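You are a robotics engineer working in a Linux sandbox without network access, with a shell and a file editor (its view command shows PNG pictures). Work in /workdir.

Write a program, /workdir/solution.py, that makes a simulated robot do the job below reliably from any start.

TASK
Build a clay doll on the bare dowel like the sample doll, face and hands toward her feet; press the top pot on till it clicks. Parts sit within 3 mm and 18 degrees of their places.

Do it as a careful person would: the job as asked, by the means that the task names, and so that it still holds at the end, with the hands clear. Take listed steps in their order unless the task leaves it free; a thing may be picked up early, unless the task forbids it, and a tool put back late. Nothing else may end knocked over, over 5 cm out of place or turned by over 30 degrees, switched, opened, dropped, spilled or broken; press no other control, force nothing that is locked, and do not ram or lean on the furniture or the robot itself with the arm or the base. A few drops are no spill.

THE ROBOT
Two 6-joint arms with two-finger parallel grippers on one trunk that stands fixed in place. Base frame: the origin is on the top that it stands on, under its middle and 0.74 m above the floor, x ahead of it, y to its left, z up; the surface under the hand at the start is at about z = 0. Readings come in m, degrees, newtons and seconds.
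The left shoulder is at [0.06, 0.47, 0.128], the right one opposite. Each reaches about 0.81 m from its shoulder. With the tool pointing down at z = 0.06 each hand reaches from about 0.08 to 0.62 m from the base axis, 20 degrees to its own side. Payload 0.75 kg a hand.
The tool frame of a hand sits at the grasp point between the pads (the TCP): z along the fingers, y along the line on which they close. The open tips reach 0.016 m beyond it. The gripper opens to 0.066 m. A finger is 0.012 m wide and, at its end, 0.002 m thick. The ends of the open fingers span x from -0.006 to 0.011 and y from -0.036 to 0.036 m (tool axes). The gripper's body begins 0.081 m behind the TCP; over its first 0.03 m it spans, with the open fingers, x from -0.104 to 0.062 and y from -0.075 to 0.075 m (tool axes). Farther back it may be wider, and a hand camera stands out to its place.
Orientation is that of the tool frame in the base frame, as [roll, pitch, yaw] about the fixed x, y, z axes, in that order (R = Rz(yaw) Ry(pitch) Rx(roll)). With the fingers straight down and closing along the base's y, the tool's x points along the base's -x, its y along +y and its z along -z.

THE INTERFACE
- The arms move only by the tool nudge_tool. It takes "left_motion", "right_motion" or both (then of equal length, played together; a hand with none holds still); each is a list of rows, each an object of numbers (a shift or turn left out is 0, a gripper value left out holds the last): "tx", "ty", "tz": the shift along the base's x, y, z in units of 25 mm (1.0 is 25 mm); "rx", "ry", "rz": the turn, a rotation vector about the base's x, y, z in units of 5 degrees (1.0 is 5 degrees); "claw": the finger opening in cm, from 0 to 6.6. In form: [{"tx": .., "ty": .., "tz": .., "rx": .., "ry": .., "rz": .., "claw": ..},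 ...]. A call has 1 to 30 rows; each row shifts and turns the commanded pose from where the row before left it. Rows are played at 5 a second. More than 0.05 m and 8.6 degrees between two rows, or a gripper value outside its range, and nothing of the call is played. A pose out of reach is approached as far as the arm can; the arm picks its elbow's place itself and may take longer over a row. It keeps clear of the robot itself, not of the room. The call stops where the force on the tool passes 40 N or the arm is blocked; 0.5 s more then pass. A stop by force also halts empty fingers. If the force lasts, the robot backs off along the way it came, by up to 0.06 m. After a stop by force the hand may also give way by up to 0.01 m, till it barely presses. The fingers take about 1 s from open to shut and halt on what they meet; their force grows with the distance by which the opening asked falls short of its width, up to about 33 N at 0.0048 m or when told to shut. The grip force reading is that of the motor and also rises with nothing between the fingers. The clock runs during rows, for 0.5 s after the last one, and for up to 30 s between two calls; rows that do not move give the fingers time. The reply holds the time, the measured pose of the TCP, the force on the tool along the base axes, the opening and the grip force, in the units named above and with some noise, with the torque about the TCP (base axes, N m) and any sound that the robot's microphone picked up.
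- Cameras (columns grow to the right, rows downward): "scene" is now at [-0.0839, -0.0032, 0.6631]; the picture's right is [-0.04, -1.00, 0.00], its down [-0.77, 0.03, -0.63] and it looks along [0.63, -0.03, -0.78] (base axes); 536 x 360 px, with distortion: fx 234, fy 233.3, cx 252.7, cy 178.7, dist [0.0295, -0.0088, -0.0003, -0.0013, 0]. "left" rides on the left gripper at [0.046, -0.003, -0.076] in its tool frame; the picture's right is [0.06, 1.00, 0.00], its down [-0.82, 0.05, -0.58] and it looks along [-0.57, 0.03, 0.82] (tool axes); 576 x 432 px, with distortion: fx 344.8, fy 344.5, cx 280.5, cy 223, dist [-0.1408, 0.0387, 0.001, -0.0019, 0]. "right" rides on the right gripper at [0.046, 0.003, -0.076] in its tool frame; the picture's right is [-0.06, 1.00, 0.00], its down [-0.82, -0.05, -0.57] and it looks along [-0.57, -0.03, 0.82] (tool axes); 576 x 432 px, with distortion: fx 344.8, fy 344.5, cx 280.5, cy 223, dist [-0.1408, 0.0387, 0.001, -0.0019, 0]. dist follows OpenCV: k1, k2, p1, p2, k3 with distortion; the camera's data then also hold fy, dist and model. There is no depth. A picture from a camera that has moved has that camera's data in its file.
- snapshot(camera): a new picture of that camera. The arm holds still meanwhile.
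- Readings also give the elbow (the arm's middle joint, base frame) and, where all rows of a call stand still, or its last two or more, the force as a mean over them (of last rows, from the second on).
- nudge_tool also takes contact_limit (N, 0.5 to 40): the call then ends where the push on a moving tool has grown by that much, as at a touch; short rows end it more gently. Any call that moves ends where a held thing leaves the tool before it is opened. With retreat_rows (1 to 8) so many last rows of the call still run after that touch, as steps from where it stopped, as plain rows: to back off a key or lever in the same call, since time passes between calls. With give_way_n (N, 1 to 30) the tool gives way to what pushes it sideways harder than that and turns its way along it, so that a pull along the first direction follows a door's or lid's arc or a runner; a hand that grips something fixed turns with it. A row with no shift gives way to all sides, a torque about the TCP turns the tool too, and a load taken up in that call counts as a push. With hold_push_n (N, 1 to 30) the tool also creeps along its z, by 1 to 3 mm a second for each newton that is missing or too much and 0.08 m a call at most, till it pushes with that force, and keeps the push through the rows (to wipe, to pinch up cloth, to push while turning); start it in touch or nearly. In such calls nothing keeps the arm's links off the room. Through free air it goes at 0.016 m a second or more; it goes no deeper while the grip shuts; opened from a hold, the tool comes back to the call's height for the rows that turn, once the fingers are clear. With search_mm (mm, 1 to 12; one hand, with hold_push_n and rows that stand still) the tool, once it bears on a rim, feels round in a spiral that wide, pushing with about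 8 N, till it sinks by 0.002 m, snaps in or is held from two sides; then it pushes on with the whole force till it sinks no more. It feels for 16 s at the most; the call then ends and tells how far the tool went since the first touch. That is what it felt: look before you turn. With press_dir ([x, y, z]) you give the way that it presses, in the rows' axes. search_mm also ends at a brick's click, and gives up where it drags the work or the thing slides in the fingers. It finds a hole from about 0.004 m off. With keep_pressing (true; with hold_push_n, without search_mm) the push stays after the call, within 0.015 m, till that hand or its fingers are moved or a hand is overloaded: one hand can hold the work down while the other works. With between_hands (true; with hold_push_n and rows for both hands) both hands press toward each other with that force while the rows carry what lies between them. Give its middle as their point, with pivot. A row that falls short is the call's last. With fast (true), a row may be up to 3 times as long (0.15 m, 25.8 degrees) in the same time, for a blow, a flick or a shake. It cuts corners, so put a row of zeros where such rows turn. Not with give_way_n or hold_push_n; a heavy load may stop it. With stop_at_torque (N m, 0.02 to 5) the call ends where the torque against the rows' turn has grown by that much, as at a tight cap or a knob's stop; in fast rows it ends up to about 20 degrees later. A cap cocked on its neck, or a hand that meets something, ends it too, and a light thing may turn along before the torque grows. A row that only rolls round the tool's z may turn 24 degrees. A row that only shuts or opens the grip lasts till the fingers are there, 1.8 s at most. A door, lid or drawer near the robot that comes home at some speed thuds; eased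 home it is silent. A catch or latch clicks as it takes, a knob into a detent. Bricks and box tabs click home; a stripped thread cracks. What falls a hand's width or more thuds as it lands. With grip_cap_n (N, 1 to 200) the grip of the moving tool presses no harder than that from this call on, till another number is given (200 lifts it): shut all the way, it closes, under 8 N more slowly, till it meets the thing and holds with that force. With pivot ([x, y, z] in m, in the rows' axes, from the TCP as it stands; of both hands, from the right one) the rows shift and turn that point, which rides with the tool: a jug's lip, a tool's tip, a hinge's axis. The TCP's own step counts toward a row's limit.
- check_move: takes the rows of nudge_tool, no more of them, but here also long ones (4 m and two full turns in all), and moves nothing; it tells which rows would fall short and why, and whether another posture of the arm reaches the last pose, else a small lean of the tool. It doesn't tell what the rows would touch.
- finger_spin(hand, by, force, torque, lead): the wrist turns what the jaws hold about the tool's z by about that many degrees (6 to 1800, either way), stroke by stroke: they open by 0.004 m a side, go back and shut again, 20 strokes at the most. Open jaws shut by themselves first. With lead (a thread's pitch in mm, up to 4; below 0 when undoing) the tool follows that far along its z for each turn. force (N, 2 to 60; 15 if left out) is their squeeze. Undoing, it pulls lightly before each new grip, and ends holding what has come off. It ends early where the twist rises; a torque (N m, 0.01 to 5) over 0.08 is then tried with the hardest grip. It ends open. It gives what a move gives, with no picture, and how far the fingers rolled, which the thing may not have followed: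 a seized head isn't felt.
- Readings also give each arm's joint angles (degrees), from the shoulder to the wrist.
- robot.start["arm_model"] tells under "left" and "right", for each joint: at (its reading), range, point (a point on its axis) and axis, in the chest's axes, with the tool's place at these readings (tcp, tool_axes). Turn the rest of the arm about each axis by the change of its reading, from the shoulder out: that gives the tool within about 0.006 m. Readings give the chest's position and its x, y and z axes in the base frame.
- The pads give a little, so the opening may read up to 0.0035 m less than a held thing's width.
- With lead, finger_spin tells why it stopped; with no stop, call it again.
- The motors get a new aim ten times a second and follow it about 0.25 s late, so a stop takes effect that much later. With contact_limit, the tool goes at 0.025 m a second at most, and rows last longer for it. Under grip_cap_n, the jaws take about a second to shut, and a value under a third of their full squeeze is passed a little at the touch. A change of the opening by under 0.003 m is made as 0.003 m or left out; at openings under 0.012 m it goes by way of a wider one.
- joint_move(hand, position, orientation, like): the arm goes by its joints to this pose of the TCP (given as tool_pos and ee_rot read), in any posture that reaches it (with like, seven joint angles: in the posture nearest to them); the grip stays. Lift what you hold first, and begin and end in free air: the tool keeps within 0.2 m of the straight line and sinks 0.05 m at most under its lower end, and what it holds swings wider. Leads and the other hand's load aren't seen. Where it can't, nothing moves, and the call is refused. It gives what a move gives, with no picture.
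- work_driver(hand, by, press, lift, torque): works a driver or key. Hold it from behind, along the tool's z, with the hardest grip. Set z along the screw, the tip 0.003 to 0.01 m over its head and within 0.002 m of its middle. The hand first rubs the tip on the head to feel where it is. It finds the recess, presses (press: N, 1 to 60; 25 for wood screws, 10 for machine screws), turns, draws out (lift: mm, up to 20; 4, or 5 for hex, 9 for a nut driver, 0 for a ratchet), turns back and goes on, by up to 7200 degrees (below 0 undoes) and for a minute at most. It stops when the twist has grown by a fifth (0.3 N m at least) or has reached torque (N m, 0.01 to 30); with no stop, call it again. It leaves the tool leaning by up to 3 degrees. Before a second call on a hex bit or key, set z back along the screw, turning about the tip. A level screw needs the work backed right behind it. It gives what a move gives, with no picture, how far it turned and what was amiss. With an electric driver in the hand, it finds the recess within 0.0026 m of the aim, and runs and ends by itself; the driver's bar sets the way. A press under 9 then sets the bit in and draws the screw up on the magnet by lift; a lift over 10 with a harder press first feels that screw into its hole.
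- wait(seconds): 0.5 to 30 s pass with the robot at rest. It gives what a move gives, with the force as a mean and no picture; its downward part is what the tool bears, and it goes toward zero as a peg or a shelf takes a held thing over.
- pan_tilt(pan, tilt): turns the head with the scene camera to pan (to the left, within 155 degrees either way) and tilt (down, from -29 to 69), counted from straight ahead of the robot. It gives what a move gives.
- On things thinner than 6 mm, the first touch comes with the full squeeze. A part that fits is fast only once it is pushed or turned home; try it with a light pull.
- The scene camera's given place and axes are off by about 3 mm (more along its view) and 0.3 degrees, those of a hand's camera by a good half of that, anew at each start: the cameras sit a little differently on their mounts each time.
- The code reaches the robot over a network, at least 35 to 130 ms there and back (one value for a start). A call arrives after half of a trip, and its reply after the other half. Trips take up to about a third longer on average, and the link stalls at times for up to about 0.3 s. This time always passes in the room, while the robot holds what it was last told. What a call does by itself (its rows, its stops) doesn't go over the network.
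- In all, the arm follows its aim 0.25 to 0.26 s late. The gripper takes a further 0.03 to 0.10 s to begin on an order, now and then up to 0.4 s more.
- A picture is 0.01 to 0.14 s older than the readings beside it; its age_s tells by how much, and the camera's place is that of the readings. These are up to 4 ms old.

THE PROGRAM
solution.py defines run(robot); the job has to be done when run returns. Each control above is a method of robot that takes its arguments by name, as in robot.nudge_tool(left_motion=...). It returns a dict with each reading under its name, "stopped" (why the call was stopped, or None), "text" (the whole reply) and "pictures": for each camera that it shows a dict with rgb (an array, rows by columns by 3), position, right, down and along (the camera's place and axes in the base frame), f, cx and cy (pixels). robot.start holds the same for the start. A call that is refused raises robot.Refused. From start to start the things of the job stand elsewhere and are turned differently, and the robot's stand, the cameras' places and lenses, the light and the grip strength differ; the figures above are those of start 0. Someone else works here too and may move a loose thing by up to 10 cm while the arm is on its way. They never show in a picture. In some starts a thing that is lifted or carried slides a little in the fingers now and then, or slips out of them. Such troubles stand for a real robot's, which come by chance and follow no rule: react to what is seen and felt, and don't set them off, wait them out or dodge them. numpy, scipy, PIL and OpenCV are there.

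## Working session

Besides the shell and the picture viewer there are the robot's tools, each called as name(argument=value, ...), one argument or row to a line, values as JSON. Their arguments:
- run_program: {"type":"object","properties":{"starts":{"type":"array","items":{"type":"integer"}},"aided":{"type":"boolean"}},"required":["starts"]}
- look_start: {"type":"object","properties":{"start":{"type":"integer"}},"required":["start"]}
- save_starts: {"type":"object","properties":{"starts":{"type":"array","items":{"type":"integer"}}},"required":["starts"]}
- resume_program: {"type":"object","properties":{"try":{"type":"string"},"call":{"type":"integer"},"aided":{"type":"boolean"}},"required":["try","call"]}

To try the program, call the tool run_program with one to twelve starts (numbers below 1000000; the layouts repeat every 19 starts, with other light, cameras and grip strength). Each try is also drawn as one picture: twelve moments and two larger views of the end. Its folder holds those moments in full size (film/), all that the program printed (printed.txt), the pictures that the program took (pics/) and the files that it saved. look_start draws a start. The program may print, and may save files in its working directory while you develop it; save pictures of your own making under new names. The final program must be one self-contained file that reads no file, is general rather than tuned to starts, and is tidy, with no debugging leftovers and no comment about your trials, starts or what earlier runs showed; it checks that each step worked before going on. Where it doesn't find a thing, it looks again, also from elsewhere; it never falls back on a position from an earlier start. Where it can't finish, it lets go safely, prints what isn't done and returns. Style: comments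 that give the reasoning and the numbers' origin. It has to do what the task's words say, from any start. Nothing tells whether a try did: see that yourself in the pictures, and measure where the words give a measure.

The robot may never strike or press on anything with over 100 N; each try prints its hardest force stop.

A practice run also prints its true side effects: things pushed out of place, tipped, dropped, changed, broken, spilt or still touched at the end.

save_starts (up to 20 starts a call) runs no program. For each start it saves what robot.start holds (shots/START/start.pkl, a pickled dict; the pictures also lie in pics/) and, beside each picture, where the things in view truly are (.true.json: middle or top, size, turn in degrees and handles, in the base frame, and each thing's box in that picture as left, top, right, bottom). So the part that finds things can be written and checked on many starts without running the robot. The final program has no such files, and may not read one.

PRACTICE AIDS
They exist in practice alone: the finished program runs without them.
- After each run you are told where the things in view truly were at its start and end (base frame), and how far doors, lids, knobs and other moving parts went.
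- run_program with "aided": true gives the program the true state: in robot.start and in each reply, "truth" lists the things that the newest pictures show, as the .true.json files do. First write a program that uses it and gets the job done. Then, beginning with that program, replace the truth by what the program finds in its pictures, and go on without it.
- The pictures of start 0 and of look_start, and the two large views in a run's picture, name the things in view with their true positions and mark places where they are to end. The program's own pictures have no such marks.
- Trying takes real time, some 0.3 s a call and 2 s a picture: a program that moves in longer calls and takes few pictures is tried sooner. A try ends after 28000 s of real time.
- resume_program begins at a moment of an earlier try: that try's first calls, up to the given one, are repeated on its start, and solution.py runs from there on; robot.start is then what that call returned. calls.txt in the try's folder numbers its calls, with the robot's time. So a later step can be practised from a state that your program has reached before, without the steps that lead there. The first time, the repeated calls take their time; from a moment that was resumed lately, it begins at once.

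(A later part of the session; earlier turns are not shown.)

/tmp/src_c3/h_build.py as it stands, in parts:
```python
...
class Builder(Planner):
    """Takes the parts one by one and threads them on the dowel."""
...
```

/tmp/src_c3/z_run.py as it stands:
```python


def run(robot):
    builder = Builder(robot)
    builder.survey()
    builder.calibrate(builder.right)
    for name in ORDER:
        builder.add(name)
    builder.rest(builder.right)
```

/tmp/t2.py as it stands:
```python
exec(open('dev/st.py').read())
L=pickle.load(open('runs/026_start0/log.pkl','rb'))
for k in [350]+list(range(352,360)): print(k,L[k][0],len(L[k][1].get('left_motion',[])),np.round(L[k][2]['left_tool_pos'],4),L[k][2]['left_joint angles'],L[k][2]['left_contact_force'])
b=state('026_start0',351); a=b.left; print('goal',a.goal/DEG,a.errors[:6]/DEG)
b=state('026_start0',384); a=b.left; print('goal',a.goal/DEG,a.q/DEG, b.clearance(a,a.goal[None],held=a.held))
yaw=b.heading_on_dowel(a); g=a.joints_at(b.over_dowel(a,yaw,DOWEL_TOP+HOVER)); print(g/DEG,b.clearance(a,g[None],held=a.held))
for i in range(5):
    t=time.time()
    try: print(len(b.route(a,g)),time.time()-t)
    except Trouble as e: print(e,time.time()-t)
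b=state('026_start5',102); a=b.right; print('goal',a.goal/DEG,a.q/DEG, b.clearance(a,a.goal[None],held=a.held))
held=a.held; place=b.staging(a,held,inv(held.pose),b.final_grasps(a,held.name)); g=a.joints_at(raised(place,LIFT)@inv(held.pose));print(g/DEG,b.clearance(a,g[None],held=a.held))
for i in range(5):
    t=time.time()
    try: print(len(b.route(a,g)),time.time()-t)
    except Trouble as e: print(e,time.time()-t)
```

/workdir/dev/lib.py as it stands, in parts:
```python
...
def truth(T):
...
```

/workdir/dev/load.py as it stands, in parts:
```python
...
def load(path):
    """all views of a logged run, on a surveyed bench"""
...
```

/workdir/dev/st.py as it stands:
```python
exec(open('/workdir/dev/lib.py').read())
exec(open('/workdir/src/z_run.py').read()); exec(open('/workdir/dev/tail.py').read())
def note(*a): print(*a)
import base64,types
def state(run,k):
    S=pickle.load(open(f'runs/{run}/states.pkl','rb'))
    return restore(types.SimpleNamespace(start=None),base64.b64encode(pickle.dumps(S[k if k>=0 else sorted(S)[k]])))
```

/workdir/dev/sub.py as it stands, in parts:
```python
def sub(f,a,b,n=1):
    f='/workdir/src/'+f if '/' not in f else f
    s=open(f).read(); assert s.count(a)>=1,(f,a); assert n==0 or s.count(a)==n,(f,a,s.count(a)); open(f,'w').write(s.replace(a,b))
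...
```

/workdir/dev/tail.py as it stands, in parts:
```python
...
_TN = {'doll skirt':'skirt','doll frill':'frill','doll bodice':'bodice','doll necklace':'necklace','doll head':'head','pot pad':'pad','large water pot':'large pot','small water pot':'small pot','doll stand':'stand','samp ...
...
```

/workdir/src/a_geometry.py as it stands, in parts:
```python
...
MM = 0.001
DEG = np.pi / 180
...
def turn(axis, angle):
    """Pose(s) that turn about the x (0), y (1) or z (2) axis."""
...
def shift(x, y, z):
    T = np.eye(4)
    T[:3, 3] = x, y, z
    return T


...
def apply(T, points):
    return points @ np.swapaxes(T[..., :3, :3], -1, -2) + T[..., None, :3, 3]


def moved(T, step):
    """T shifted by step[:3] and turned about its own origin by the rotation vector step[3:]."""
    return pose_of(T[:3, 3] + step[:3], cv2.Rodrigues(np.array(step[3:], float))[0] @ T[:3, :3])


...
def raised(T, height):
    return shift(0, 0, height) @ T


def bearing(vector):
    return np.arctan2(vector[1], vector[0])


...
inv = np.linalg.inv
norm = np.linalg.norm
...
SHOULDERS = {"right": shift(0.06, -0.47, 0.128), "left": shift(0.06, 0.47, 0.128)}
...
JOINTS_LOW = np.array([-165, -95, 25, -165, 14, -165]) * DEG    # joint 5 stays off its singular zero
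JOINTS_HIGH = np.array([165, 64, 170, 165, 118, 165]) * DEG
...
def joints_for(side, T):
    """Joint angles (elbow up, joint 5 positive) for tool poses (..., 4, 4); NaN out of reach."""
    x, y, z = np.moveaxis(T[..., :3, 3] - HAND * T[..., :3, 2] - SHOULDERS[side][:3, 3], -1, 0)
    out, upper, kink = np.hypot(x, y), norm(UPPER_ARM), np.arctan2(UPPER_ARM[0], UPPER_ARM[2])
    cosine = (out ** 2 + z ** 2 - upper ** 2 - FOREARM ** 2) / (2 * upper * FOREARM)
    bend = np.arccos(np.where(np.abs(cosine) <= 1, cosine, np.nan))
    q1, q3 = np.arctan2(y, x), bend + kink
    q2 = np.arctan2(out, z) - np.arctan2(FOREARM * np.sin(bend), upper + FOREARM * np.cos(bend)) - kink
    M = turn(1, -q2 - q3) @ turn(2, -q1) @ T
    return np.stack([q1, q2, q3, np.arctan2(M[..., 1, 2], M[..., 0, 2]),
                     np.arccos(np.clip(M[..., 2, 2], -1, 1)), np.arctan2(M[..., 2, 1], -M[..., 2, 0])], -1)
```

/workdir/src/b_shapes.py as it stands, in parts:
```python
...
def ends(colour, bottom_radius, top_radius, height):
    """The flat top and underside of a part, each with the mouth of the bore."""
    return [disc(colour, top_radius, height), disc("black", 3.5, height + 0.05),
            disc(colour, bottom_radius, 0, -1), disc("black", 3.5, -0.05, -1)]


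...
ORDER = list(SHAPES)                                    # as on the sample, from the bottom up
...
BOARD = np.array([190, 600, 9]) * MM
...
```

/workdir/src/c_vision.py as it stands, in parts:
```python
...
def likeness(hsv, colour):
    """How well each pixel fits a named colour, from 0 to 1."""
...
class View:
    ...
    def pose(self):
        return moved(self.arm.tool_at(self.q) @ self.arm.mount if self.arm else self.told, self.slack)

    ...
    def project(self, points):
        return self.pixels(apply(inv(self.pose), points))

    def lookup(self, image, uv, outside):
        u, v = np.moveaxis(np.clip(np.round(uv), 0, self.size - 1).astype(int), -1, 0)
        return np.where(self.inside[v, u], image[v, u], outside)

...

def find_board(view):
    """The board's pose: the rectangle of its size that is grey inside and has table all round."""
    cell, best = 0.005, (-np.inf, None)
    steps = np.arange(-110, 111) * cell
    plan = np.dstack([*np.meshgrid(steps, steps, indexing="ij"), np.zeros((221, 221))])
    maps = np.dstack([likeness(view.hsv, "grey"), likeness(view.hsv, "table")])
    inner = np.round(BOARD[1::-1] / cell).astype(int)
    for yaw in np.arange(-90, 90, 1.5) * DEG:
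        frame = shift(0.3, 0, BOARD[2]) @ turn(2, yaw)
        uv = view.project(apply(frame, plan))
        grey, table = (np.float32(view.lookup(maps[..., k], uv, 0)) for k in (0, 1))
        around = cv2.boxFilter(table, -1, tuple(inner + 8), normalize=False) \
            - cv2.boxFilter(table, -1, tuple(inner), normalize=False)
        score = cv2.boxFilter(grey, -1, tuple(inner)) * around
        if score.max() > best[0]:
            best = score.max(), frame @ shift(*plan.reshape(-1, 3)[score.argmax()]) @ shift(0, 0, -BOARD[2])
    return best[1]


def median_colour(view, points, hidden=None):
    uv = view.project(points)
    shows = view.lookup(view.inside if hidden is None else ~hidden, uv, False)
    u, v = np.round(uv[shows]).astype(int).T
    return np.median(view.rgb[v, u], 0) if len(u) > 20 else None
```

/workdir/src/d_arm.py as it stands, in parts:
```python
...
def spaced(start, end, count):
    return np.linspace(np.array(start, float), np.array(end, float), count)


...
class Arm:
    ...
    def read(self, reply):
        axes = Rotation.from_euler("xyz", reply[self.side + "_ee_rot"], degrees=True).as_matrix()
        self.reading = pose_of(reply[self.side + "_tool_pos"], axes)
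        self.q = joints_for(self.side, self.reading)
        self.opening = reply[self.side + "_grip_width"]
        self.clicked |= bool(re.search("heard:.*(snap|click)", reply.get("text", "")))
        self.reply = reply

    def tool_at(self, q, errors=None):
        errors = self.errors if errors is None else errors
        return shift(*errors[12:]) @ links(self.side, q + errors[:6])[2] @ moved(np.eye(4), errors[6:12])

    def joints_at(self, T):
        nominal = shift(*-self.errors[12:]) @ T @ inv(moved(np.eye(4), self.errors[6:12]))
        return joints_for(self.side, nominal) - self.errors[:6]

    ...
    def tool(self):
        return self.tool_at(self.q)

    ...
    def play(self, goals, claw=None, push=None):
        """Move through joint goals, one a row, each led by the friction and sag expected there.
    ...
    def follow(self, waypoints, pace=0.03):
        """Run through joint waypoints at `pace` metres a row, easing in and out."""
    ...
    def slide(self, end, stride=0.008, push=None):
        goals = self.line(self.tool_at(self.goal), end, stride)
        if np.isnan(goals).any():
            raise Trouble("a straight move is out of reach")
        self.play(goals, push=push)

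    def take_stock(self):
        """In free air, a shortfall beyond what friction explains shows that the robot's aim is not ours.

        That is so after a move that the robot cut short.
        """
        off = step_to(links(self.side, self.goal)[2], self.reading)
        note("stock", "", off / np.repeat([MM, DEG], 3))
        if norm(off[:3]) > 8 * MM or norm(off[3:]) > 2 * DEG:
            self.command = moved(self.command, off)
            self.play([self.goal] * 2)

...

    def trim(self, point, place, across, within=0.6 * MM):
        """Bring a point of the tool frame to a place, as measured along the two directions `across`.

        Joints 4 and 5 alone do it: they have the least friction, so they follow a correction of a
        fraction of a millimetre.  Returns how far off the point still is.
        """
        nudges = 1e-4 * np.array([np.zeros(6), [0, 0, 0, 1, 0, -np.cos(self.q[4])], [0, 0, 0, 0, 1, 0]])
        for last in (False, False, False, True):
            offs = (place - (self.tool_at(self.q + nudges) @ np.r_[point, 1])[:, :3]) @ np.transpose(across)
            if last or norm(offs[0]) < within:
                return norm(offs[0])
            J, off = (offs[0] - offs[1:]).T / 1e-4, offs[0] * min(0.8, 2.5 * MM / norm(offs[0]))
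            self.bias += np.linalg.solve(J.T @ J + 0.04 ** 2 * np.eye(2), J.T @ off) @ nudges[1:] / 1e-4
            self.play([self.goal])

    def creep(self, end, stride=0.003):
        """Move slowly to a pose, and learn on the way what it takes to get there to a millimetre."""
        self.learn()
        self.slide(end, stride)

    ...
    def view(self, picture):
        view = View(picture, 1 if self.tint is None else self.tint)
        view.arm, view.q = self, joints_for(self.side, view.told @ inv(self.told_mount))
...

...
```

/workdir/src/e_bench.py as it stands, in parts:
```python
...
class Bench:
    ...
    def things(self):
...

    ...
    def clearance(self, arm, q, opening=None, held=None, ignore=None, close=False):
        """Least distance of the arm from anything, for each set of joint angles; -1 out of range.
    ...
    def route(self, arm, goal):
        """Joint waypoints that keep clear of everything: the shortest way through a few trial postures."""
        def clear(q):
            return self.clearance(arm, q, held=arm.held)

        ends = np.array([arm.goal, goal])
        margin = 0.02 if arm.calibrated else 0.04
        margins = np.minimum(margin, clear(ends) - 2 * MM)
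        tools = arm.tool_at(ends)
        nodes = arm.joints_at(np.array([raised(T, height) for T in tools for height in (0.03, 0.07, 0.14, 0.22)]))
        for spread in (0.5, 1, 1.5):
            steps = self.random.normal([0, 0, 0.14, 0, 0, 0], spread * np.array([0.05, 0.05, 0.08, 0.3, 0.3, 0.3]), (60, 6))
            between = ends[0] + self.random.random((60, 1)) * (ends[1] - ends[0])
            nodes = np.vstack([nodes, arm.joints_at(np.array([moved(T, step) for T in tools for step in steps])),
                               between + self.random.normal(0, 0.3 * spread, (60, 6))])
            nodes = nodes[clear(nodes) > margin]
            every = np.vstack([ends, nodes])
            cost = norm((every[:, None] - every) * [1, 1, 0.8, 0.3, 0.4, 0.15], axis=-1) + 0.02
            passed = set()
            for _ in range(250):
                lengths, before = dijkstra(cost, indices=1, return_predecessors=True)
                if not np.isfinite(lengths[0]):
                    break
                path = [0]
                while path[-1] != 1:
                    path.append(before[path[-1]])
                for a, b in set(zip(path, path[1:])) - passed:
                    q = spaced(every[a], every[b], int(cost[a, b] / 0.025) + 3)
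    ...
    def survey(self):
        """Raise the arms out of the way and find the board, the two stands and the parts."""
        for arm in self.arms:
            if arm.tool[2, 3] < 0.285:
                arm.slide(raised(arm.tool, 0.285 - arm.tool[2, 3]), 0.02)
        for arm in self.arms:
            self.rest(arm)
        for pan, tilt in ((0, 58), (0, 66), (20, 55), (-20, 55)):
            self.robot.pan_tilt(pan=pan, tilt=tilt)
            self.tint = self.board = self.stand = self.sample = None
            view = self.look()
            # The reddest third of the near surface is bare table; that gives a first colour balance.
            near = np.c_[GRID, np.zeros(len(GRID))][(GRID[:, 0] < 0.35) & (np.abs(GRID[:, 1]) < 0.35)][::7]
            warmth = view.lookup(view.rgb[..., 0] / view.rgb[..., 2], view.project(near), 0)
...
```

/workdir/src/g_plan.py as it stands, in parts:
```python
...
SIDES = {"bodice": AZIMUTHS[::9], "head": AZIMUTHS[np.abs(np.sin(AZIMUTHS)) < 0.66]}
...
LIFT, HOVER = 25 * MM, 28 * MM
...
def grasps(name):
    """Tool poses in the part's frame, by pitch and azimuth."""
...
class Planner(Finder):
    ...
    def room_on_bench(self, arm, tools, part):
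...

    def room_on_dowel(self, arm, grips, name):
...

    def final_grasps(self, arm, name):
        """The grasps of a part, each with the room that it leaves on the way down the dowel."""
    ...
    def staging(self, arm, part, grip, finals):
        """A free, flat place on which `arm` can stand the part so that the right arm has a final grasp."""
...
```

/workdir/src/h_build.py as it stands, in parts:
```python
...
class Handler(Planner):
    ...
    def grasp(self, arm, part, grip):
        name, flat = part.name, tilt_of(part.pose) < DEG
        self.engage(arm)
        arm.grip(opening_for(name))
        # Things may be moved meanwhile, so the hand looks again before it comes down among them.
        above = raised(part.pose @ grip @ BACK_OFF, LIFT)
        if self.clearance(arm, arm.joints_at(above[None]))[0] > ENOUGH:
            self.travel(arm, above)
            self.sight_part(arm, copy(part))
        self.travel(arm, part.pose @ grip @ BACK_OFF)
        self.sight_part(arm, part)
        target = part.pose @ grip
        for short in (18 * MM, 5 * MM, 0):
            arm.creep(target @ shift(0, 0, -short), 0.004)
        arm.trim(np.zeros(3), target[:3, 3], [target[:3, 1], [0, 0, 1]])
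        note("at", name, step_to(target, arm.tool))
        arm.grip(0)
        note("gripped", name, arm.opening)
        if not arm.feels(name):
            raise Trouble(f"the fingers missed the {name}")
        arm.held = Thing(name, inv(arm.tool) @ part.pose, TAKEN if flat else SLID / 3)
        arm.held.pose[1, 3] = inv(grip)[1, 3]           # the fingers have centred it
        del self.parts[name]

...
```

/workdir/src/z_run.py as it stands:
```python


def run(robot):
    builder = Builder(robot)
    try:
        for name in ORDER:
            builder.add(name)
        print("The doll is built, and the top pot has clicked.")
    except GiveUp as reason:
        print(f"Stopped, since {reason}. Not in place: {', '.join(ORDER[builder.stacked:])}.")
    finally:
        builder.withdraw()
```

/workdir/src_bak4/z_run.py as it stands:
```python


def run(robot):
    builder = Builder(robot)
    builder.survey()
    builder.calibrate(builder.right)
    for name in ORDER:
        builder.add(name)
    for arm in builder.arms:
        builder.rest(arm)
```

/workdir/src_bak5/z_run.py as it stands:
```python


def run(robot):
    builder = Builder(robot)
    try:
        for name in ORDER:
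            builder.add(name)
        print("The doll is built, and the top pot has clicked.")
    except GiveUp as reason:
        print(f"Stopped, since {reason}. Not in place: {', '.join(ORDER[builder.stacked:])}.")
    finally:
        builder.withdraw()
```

View /tmp/a.png

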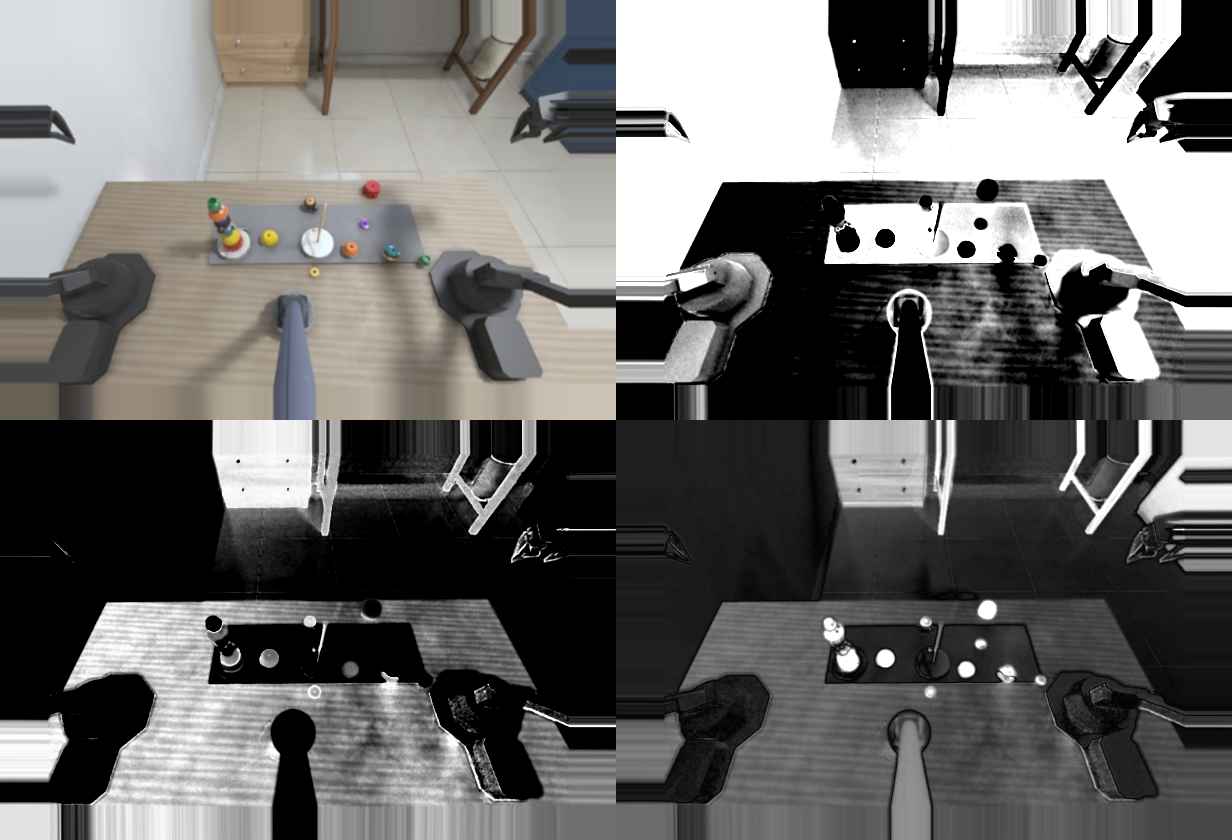

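```bash
cd /workdir; cat > /tmp/t6.py <<'E'
exec(open('dev/st.py').read())
S=pickle.load(open('runs/026_start1/states.pkl','rb')); print([k for k in S if 280<k<330])
b=state('026_start1',313)
for t in b.things: print(t.name,t.pose[:3,3],bearing(t.pose[:,0])/DEG)
L=pickle.load(open('runs/026_start1/log.pkl','rb'))
p=b.parts['head']
import pickle
D=pickle.load(open('runs/026_start1/dump.pkl','rb'))
p.pose=[d for d in D if d[1]=='posed' and d[2]=='head'][-1][3]; print(p.pose)
for arm in b.arms:
    g=grasps('head'); print(arm.side, SIDES['head']/DEG); print(np.round(b.room_on_bench(arm,p.pose@g,p)*1000).astype(int)); print(np.round(b.room_on_dowel(arm,g,'head')*1000).astype(int))
E
python3 /tmp/t6.py; grep "posed head" runs/026_start1/notes.txt | head -3; python3 - <<'E'
import json,glob
for n in (0,1,12):
    f=(glob.glob(f'/workdir/shots/{n}/pics/*scene*.true.json') or glob.glob(f'/workdir/shots/{n}/*scene*.true.json'))[0]
    T=json.load(open(f)); T=T if isinstance(T,list) else T['things']
    print([ (t['name'],t['centre']) for t in T if 'doll' not in t['name'] and 'pot' not in t['name']])
E
```

```text
[282, 286, 294, 296, 298, 299, 301, 303, 308, 309, 311, 313, 318, 319, 321, 323, 328, 329]
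board [ 0.28  0.03 -0.  ] 0.020127434741424036
stand [0.24 0.03 0.01] -0.1369601555538317
sample [0.24 0.26 0.01] 0.12760335147638915
large pot [0.35 0.01 0.01] -14.380123477771368
pad [ 0.41  0.04 -0.  ] 49.541627125866576
small pot [ 0.08 -0.27 -0.  ] 18.681129395048437
head [0.27 0.12 0.01] -57.10086342265939
[[ 0.54  0.84 -0.    0.27]
 [-0.84  0.54 -0.    0.12]
 [-0.    0.    1.    0.01]
 [ 0.    0.    0.    1.  ]]
right [-180. -170. -160. -150. -140.  -40.  -30.  -20.  -10.    0.   10.   20.   30.   40.  140.  150.  160.  170.]
[[  -19    -5 -1000 -1000 -1000 -1000 -1000 -1000 -1000 -1000 -1000 -1000 -1000 -1000   -41   -27   -27   -25]
 [  -23    -8 -1000 -1000 -1000 -1000 -1000 -1000 -1000 -1000 -1000 -1000 -1000 -1000   -43   -27   -23   -23]
 [  -27   -10 -1000 -1000 -1000 -1000 -1000 -1000 -1000 -1000 -1000 -1000 -1000 -1000   -42   -28   -25   -27]
 [  -29   -13 -1000 -1000 -1000 -1000 -1000 -1000 -1000 -1000 -1000 -1000 -1000 -1000   -37   -29   -21   -30]
 [  -26   -16 -1000 -1000 -1000 -1000 -1000 -1000 -1000 -1000 -1000 -1000 -1000 -1000   -30   -28   -22   -25]
 [  -28   -18 -1000 -1000 -1000 -1000 -1000 -1000 -1000 -1000 -1000 -1000 -1000 -1000   -27   -20   -22   -29]
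 [  -26   -16 -1000 -1000 -1000 -1000 -1000 -1000 -1000 -1000 -1000 -1000 -1000 -1000   -23   -12   -15   -24]
 [  -21   -18 -1000 -1000 -1000 -1000 -1000 -1000 -1000 -1000 -1000 -1000 -1000 -1000   -26    -9    -8   -17]
 [  -16 -1000 -1000 -1000 -1000 -1000 -1000 -1000 -1000 -1000 -1000 -1000 -1000 -1000   -19    -7    -5    -8]
 [-1000 -1000 -1000 -1000 -1000 -1000 -1000 -1000 -1000 -1000 -1000 -1000 -1000 -1000   -23   -22   -18   -13]
 [-1000 -1000 -1000 -1000 -1000 -1000 -1000 -1000 -1000 -1000 -1000 -1000 -1000 -1000 -1000 -1000 -1000 -1000]
 [-1000 -1000 -1000 -1000 -1000 -1000 -1000 -1000 -1000 -1000 -1000 -1000 -1000 -1000 -1000 -1000 -1000 -1000]]
[[-1000 -1000 -1000 -1000 -1000 -1000 -1000 -1000    -9    -9   -12     8    22    22    22    22 -1000 -1000]
 [-1000 -1000 -1000 -1000 -1000 -1000 -1000 -1000    -3    -2    -5    13    22    22    22    22 -1000 -1000]
 [-1000 -1000 -1000 -1000 -1000 -1000 -1000 -1000     4     5     3    19    22    22    22    22 -1000 -1000]
 [-1000 -1000 -1000 -1000 -1000 -1000 -1000 -1000    12    13    11    22    22    22    22    19 -1000 -1000]
 [-1000 -1000 -1000 -1000 -1000 -1000 -1000 -1000     8    22    22    22    22    22    22    11 -1000 -1000]
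 [-1000 -1000 -1000 -1000 -1000 -1000 -1000 -1000 -1000    22    22    22    22    22    22 -1000 -1000 -1000]
 [-1000 -1000 -1000 -1000 -1000 -1000 -1000 -1000 -1000    22    22    22    22    22    22 -1000 -1000 -1000]
 [-1000 -1000 -1000 -1000 -1000 -1000 -1000 -1000 -1000    10    22    22    22    22    12 -1000 -1000 -1000]
 [-1000 -1000 -1000 -1000 -1000 -1000 -1000 -1000 -1000 -1000    17    22    22    22 -1000 -1000 -1000 -1000]
 [-1000 -1000 -1000 -1000 -1000 -1000 -1000 -1000 -1000 -1000 -1000 -1000    18    18 -1000 -1000 -1000 -1000]
 [-1000 -1000 -1000 -1000 -1000 -1000 -1000 -1000 -1000 -1000 -1000 -1000 -1000 -1000 -1000 -1000 -1000 -1000]
 [-1000 -1000 -1000 -1000 -1000 -1000 -1000 -1000 -1000 -1000 -1000 -1000 -1000 -1000 -1000 -1000 -1000 -1000]]
left [-180. -170. -160. -150. -140.  -40.  -30.  -20.  -10.    0.   10.   20.   30.   40.  140.  150.  160.  170.]
[[-1000 -1000 -1000   -21   -10   -18   -41   -60 -1000 -1000 -1000   -10     0     4   -52 -1000 -1000 -1000]
 [-1000 -1000 -1000   -11   -12   -21   -43   -65 -1000 -1000    -8    -8     2     1   -56   -41 -1000 -1000]
 [-1000 -1000   -11   -12    -9   -26   -43   -62   -41 -1000    -6    -7     2    -1   -58   -44 -1000 -1000]
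 [-1000 -1000    -9    -9    -4   -31   -47   -64   -44 -1000    -3    -5     2    -2   -57   -46 -1000 -1000]
 [-1000 -1000    -5    -2     4   -38   -49   -71 -1000 -1000 -1000    -1     2    -1   -60   -44 -1000 -1000]
 [-1000 -1000    -5     7    14   -45   -46 -1000 -1000 -1000 -1000   -14     2    -6   -63   -47 -1000 -1000]
 [-1000 -1000    -9     4    14   -37   -37 -1000 -1000 -1000 -1000   -10    -9   -14   -60   -47 -1000 -1000]
 [-1000 -1000   -10     0    12   -29   -29   -29 -1000 -1000    -8    -3    -8   -22   -52   -42 -1000 -1000]
 [-1000 -1000    -9    -2     7   -22   -21   -21   -20   -15    -6    -4   -17   -29   -46   -34 -1000 -1000]
 [-1000 -1000    -9    -2     1   -12   -12   -12    -9    -5    -3   -12   -21   -30   -38   -30 -1000 -1000]
 [-1000 -1000    -3    -2    -2     5     7     2    -2    -3    -8   -12   -17   -21   -21   -18 -1000 -1000]
 [-1000    -4    -5    -5    -5    -8    -5    -5    -4    -4    -3    -3    -2    -2    -2    -3 -1000 -1000]]
[[-1000 -1000    10     0    -1   -89   -97   -96  -115  -116  -111  -132  -108  -117 -1000 -1000 -1000 -1000]
 [-1000 -1000     8    -1    -4   -86   -92  -101  -109  -125  -110  -130  -110  -109 -1000 -1000 -1000 -1000]
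 [-1000 -1000     5    -4    -8   -87   -93  -105  -108  -131  -112  -122  -108  -101 -1000 -1000 -1000 -1000]
 [-1000 -1000     3    -1    -1   -85   -97  -105  -107  -126  -111  -113  -104   -94 -1000 -1000 -1000 -1000]
 [-1000 -1000    -1    -3    -6   -91  -101  -106  -100  -113  -103  -104   -95   -83 -1000 -1000 -1000 -1000]
 [   -5    -7    -8   -10   -11   -98  -103  -104   -93   -95   -89   -89   -82   -72 -1000 -1000 -1000    -3]
 [  -16   -16   -16   -16   -16   -98  -103   -96   -88   -77   -74   -74   -78   -72 -1000 -1000   -13   -15]
 [  -26   -25   -24   -21   -23   -92   -95   -91   -82   -72   -67   -75   -76   -74 -1000 -1000   -26   -26]
 [  -38   -35   -31   -25   -33   -80   -82   -80   -75   -67   -67   -72   -77   -72   -40   -39   -40   -40]
 [  -50   -43   -35   -34   -45   -66   -68   -65   -62   -58   -63   -71   -74   -74   -57   -57   -57   -55]
 [  -59   -47   -38   -48   -58   -56   -57   -55   -52   -47   -53   -63   -71   -73   -76   -76   -76   -69]
 [  -65   -52   -53   -63   -70   -47   -48   -47   -44   -40   -38   -49   -59   -67   -85   -90   -83   -77]]
303 posed head 0.84 [269.7 122.4 8.5] tilt 0.0 yaw -57 moved [-0.2 -0.4 -0.5 0.0 -0.0 -0.5] TRUE [263.0 128.0 27.0] tilt 0 yaw -57
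313 posed head 0.87 [269.6 122.3 8.5] tilt 0.0 yaw -57 moved [-0.2 -0.4 -0.5 0.0 -0.0 -0.6] TRUE [263.0 128.0 27.0] tilt 0 yaw -57
323 posed head 0.85 [269.7 122.6 8.3] tilt 0.0 yaw -57 moved [-0.1 -0.3 -0.7 0.0 -0.0 -0.5] TRUE [263.0 128.0 27.0] tilt 0 yaw -57
[('narrow project board', [0.375, 0.03, 0.005])]
[('narrow project board', [0.275, 0.03, 0.005])]
[]
```

```bash
cd /workdir; cat > /tmp/e.py <<'E'
exec(open('dev/sub.py').read())
sub('a_geometry.py',"np.where(np.abs(cosine) <= 1, cosine, np.nan))","np.where(np.abs(cosine) < 1.01, cosine.clip(-1, 1), np.nan))")
between('d_arm.py',"    def trim(","    def creep(",'''    def trim(self, point, place, across, within=0.6 * MM):
        """Bring a point of the tool frame to a place, as well as can be along the weighted directions `across`.

        Joints 4 and 5 alone do it: they have the least friction, so they follow a correction of a
        fraction of a millimetre.
        """
        nudges = np.array([np.zeros(6), [0, 0, 0, 1, 0, -np.cos(self.q[4])], [0, 0, 0, 0, 1, 0]])
        for _ in range(3):
            offs = (place - (self.tool_at(self.q + 1e-4 * nudges) @ np.r_[point, 1])[:, :3]) @ np.transpose(across)
            J = (offs[0] - offs[1:]).T / 1e-4
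            step = np.linalg.solve(J.T @ J + 0.04 ** 2 * np.eye(2), J.T @ offs[0])
            if norm(J @ step) < 0.9 * within:
                break
            self.bias += min(0.8, 2.5 * MM / norm(J @ step)) * step @ nudges[1:]
            self.play([self.goal])
        return norm((place - (self.tool @ np.r_[point, 1])[:3]) @ np.transpose(across))  # note

''')
sub('h_build.py',"[target[:3, 1], [0, 0, 1]])","[target[:3, 1], [0, 0, 1], np.cross(target[:3, 1], [0, 0, 0.5])])")
sub('d_arm.py',"    def take_stock(self):",'''    def rise(self, height):
        """Lift the hand by the shoulder, which is never out of reach, and bend a nearly stretched elbow."""
        lift = max(0, height - self.tool[2, 3]) / norm(self.tool[:2, 3] - SHOULDERS[self.side][:2, 3])
        bend = max(0, 45 * DEG - self.q[2])
        self.follow([self.goal + [0, -lift - bend / 2, bend, 0, -bend / 2, 0]], 0.02)

    def take_stock(self):''')
sub('e_bench.py','''            if arm.tool[2, 3] < 0.285:
                arm.slide(raised(arm.tool, 0.285 - arm.tool[2, 3]), 0.02)
''','''            arm.rise(0.29)
''')
between('e_bench.py',"        ends = np.array([arm.goal, goal])","            cost = norm(",'''        ends = np.array([arm.goal.clip(JOINTS_LOW + 0.001, JOINTS_HIGH - 0.001), goal])
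        tools = arm.tool_at(ends)
        nodes = np.vstack([[*arm.joints_at(raised(tools, height)), *ends - [0, 3 * height, 0, 0, 0, 0]]
                           for height in (0.03, 0.07, 0.14, 0.22)])
        wide = 0.02 if arm.calibrated else 0.04
        for spread, margin in ((0.5, wide), (1, wide), (1, wide / 2), (1.5, wide / 2), (1, wide / 4)):
            steps = self.random.normal([0, 0, 0.14, 0, 0, 0], spread * np.array([0.05, 0.05, 0.08, 0.3, 0.3, 0.3]), (40, 6))
            between = ends[0] + self.random.random((40, 1)) * (ends[1] - ends[0])
            nodes = np.vstack([nodes, arm.joints_at(np.array([moved(T, step) for T in tools for step in steps])),
                               between + self.random.normal(0, 0.3 * spread, (40, 6))])
            margins = np.minimum(margin, clear(ends) - 2 * MM)
            every = np.vstack([ends, nodes[clear(nodes) > margin]])
''')
sub('e_bench.py',"for _ in range(250):","for _ in range(400):")
between('c_vision.py',"def find_board(view):","def median_colour",'''def find_board(view):
    """The board's pose: the rectangle of its size that is grey inside and has table all round."""
    cell, best = 0.005, (-np.inf, None)
    steps = np.arange(-110, 111) * cell
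    plan = np.dstack([*np.meshgrid(steps, steps, indexing="ij"), np.zeros((221, 221))])
    maps = np.dstack([likeness(view.hsv, "grey"), likeness(view.hsv, "table")])
    inner = np.round(BOARD[1::-1] / cell).astype(int)
    for yaw in np.arange(-90, 90, 1.5) * DEG:
        frame = shift(0.3, 0, BOARD[2]) @ turn(2, yaw)
        uv = view.project(apply(frame, plan))
        grey, table = (np.float32(view.lookup(maps[..., k], uv, 0)) for k in (0, 1))
        around = cv2.boxFilter(table, -1, tuple(inner + 8), normalize=False) \\
            - cv2.boxFilter(table, -1, tuple(inner), normalize=False)
        score = cv2.boxFilter(grey, -1, tuple(inner)) * around * (norm(plan, axis=-1) < 0.22)
        if score.max() > best[0]:
            best = score.max(), frame @ shift(*plan.reshape(-1, 3)[score.argmax()]) @ shift(0, 0, -BOARD[2])
    return best[1]


''')
E
python3 /tmp/e.py; python3 /tmp/t2.py | tail -14
cat > dev/exp7.py <<'E'

def run(robot):
    b = Builder(robot); b.survey()
    T = {_TN.get(n, n): t for n, t in REC.truth.items()}
    print('B', b.board.pose[:2, 3] / MM, round(bearing(b.board.pose[:, 0]) / DEG), [(t.name, round(norm(t.pose[:2, 3] - T[t.name]['centre'][:2]) / MM) if t.name in T else None) for t in b.things[1:] if t.name not in T or norm(t.pose[:2, 3] - T[t.name]['centre'][:2]) > .015], 'missing', set(ORDER) - set(b.parts))
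E
dev/build.sh dev/exp7.py
```

```text
goal [ -57.62   17.59  114.4    69.11   33.59 -106.51] [ -57.35   17.65  114.69   69.02   33.45 -106.32] [0.01]
[-57.38   3.03  89.22  -1.36  44.07  -3.73] [0.03]
3 1.7946205139160156
3 1.7929432392120361
2 1.7809064388275146
3 1.7696046829223633
2 1.7080662250518799
goal [ 85.03  49.26  50.94  22.33  71.14 -72.66] [ 85.07  50.18  51.22  21.73  71.59 -72.37] [0.03]
[  38.8    29.97   85.9    15.57   78.85 -135.14] [0.02]
2 0.9555642604827881
3 3.1191632747650146
no free way for the right arm 11.907932758331299
3 4.143069505691528
2 1.6037251949310303
built
```

```bash
cd /workdir; cat > /tmp/t3.py <<'E'
exec(open('dev/st.py').read())
b=state('026_start5',102); a=b.right
held=a.held; place=b.staging(a,held,inv(held.pose),b.final_grasps(a,held.name)); g=a.joints_at(raised(place,LIFT)@inv(held.pose))
clear=lambda q:b.clearance(a,q,held=a.held)
for h in (.07,.14,.22):
    A,B=a.goal-[0,3*h,0,0,0,0],g-[0,3*h,0,0,0,0]
    for u,v in((a.goal,A),(A,B),(B,g)): print(h,np.round(clear(spaced(u,v,16))*1000))
E
python3 /tmp/t3.py
```

```text
0.07 [25. 32. 35. 39. 43. 43. 43. 42. 42. 41. 40. 40. 39. 38. 37. 36.]
0.07 [36. 39. 13.  5. -2.  3. 12. 29. 51. 63. 83. 88. 88. 89. 90. 91.]
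0.07 [91. 90. 89. 83. 78. 72. 66. 61. 55. 49. 44. 38. 33. 27. 22. 16.]
0.14 [25. 35. 43. 43. 42. 40. 39. 37. 35. 33. 31. 29. 27. 24. 23. 17.]
0.14 [17. 27. 40. 56. 37. 22. 20. 33. 56. 80. 95. 95. 96. 97. 97. 98.]
0.14 [98. 97. 96. 96. 95. 93. 92. 91. 90. 83. 72. 61. 49. 38. 27. 16.]
0.22 [ 25.  39.  43.  41.  38.  35.  32.  29.  25.  22.  12.  -0. -12. -22. -33. -27.]
0.22 [-27.  -6.  16.  39.  62.  84.  98.  98.  99.  99.  98.  98.  98.  98.  97.  97.]
0.22 [97. 98. 98. 99. 98. 98. 97. 96. 95. 93. 91. 86. 69. 51. 33. 16.]
```

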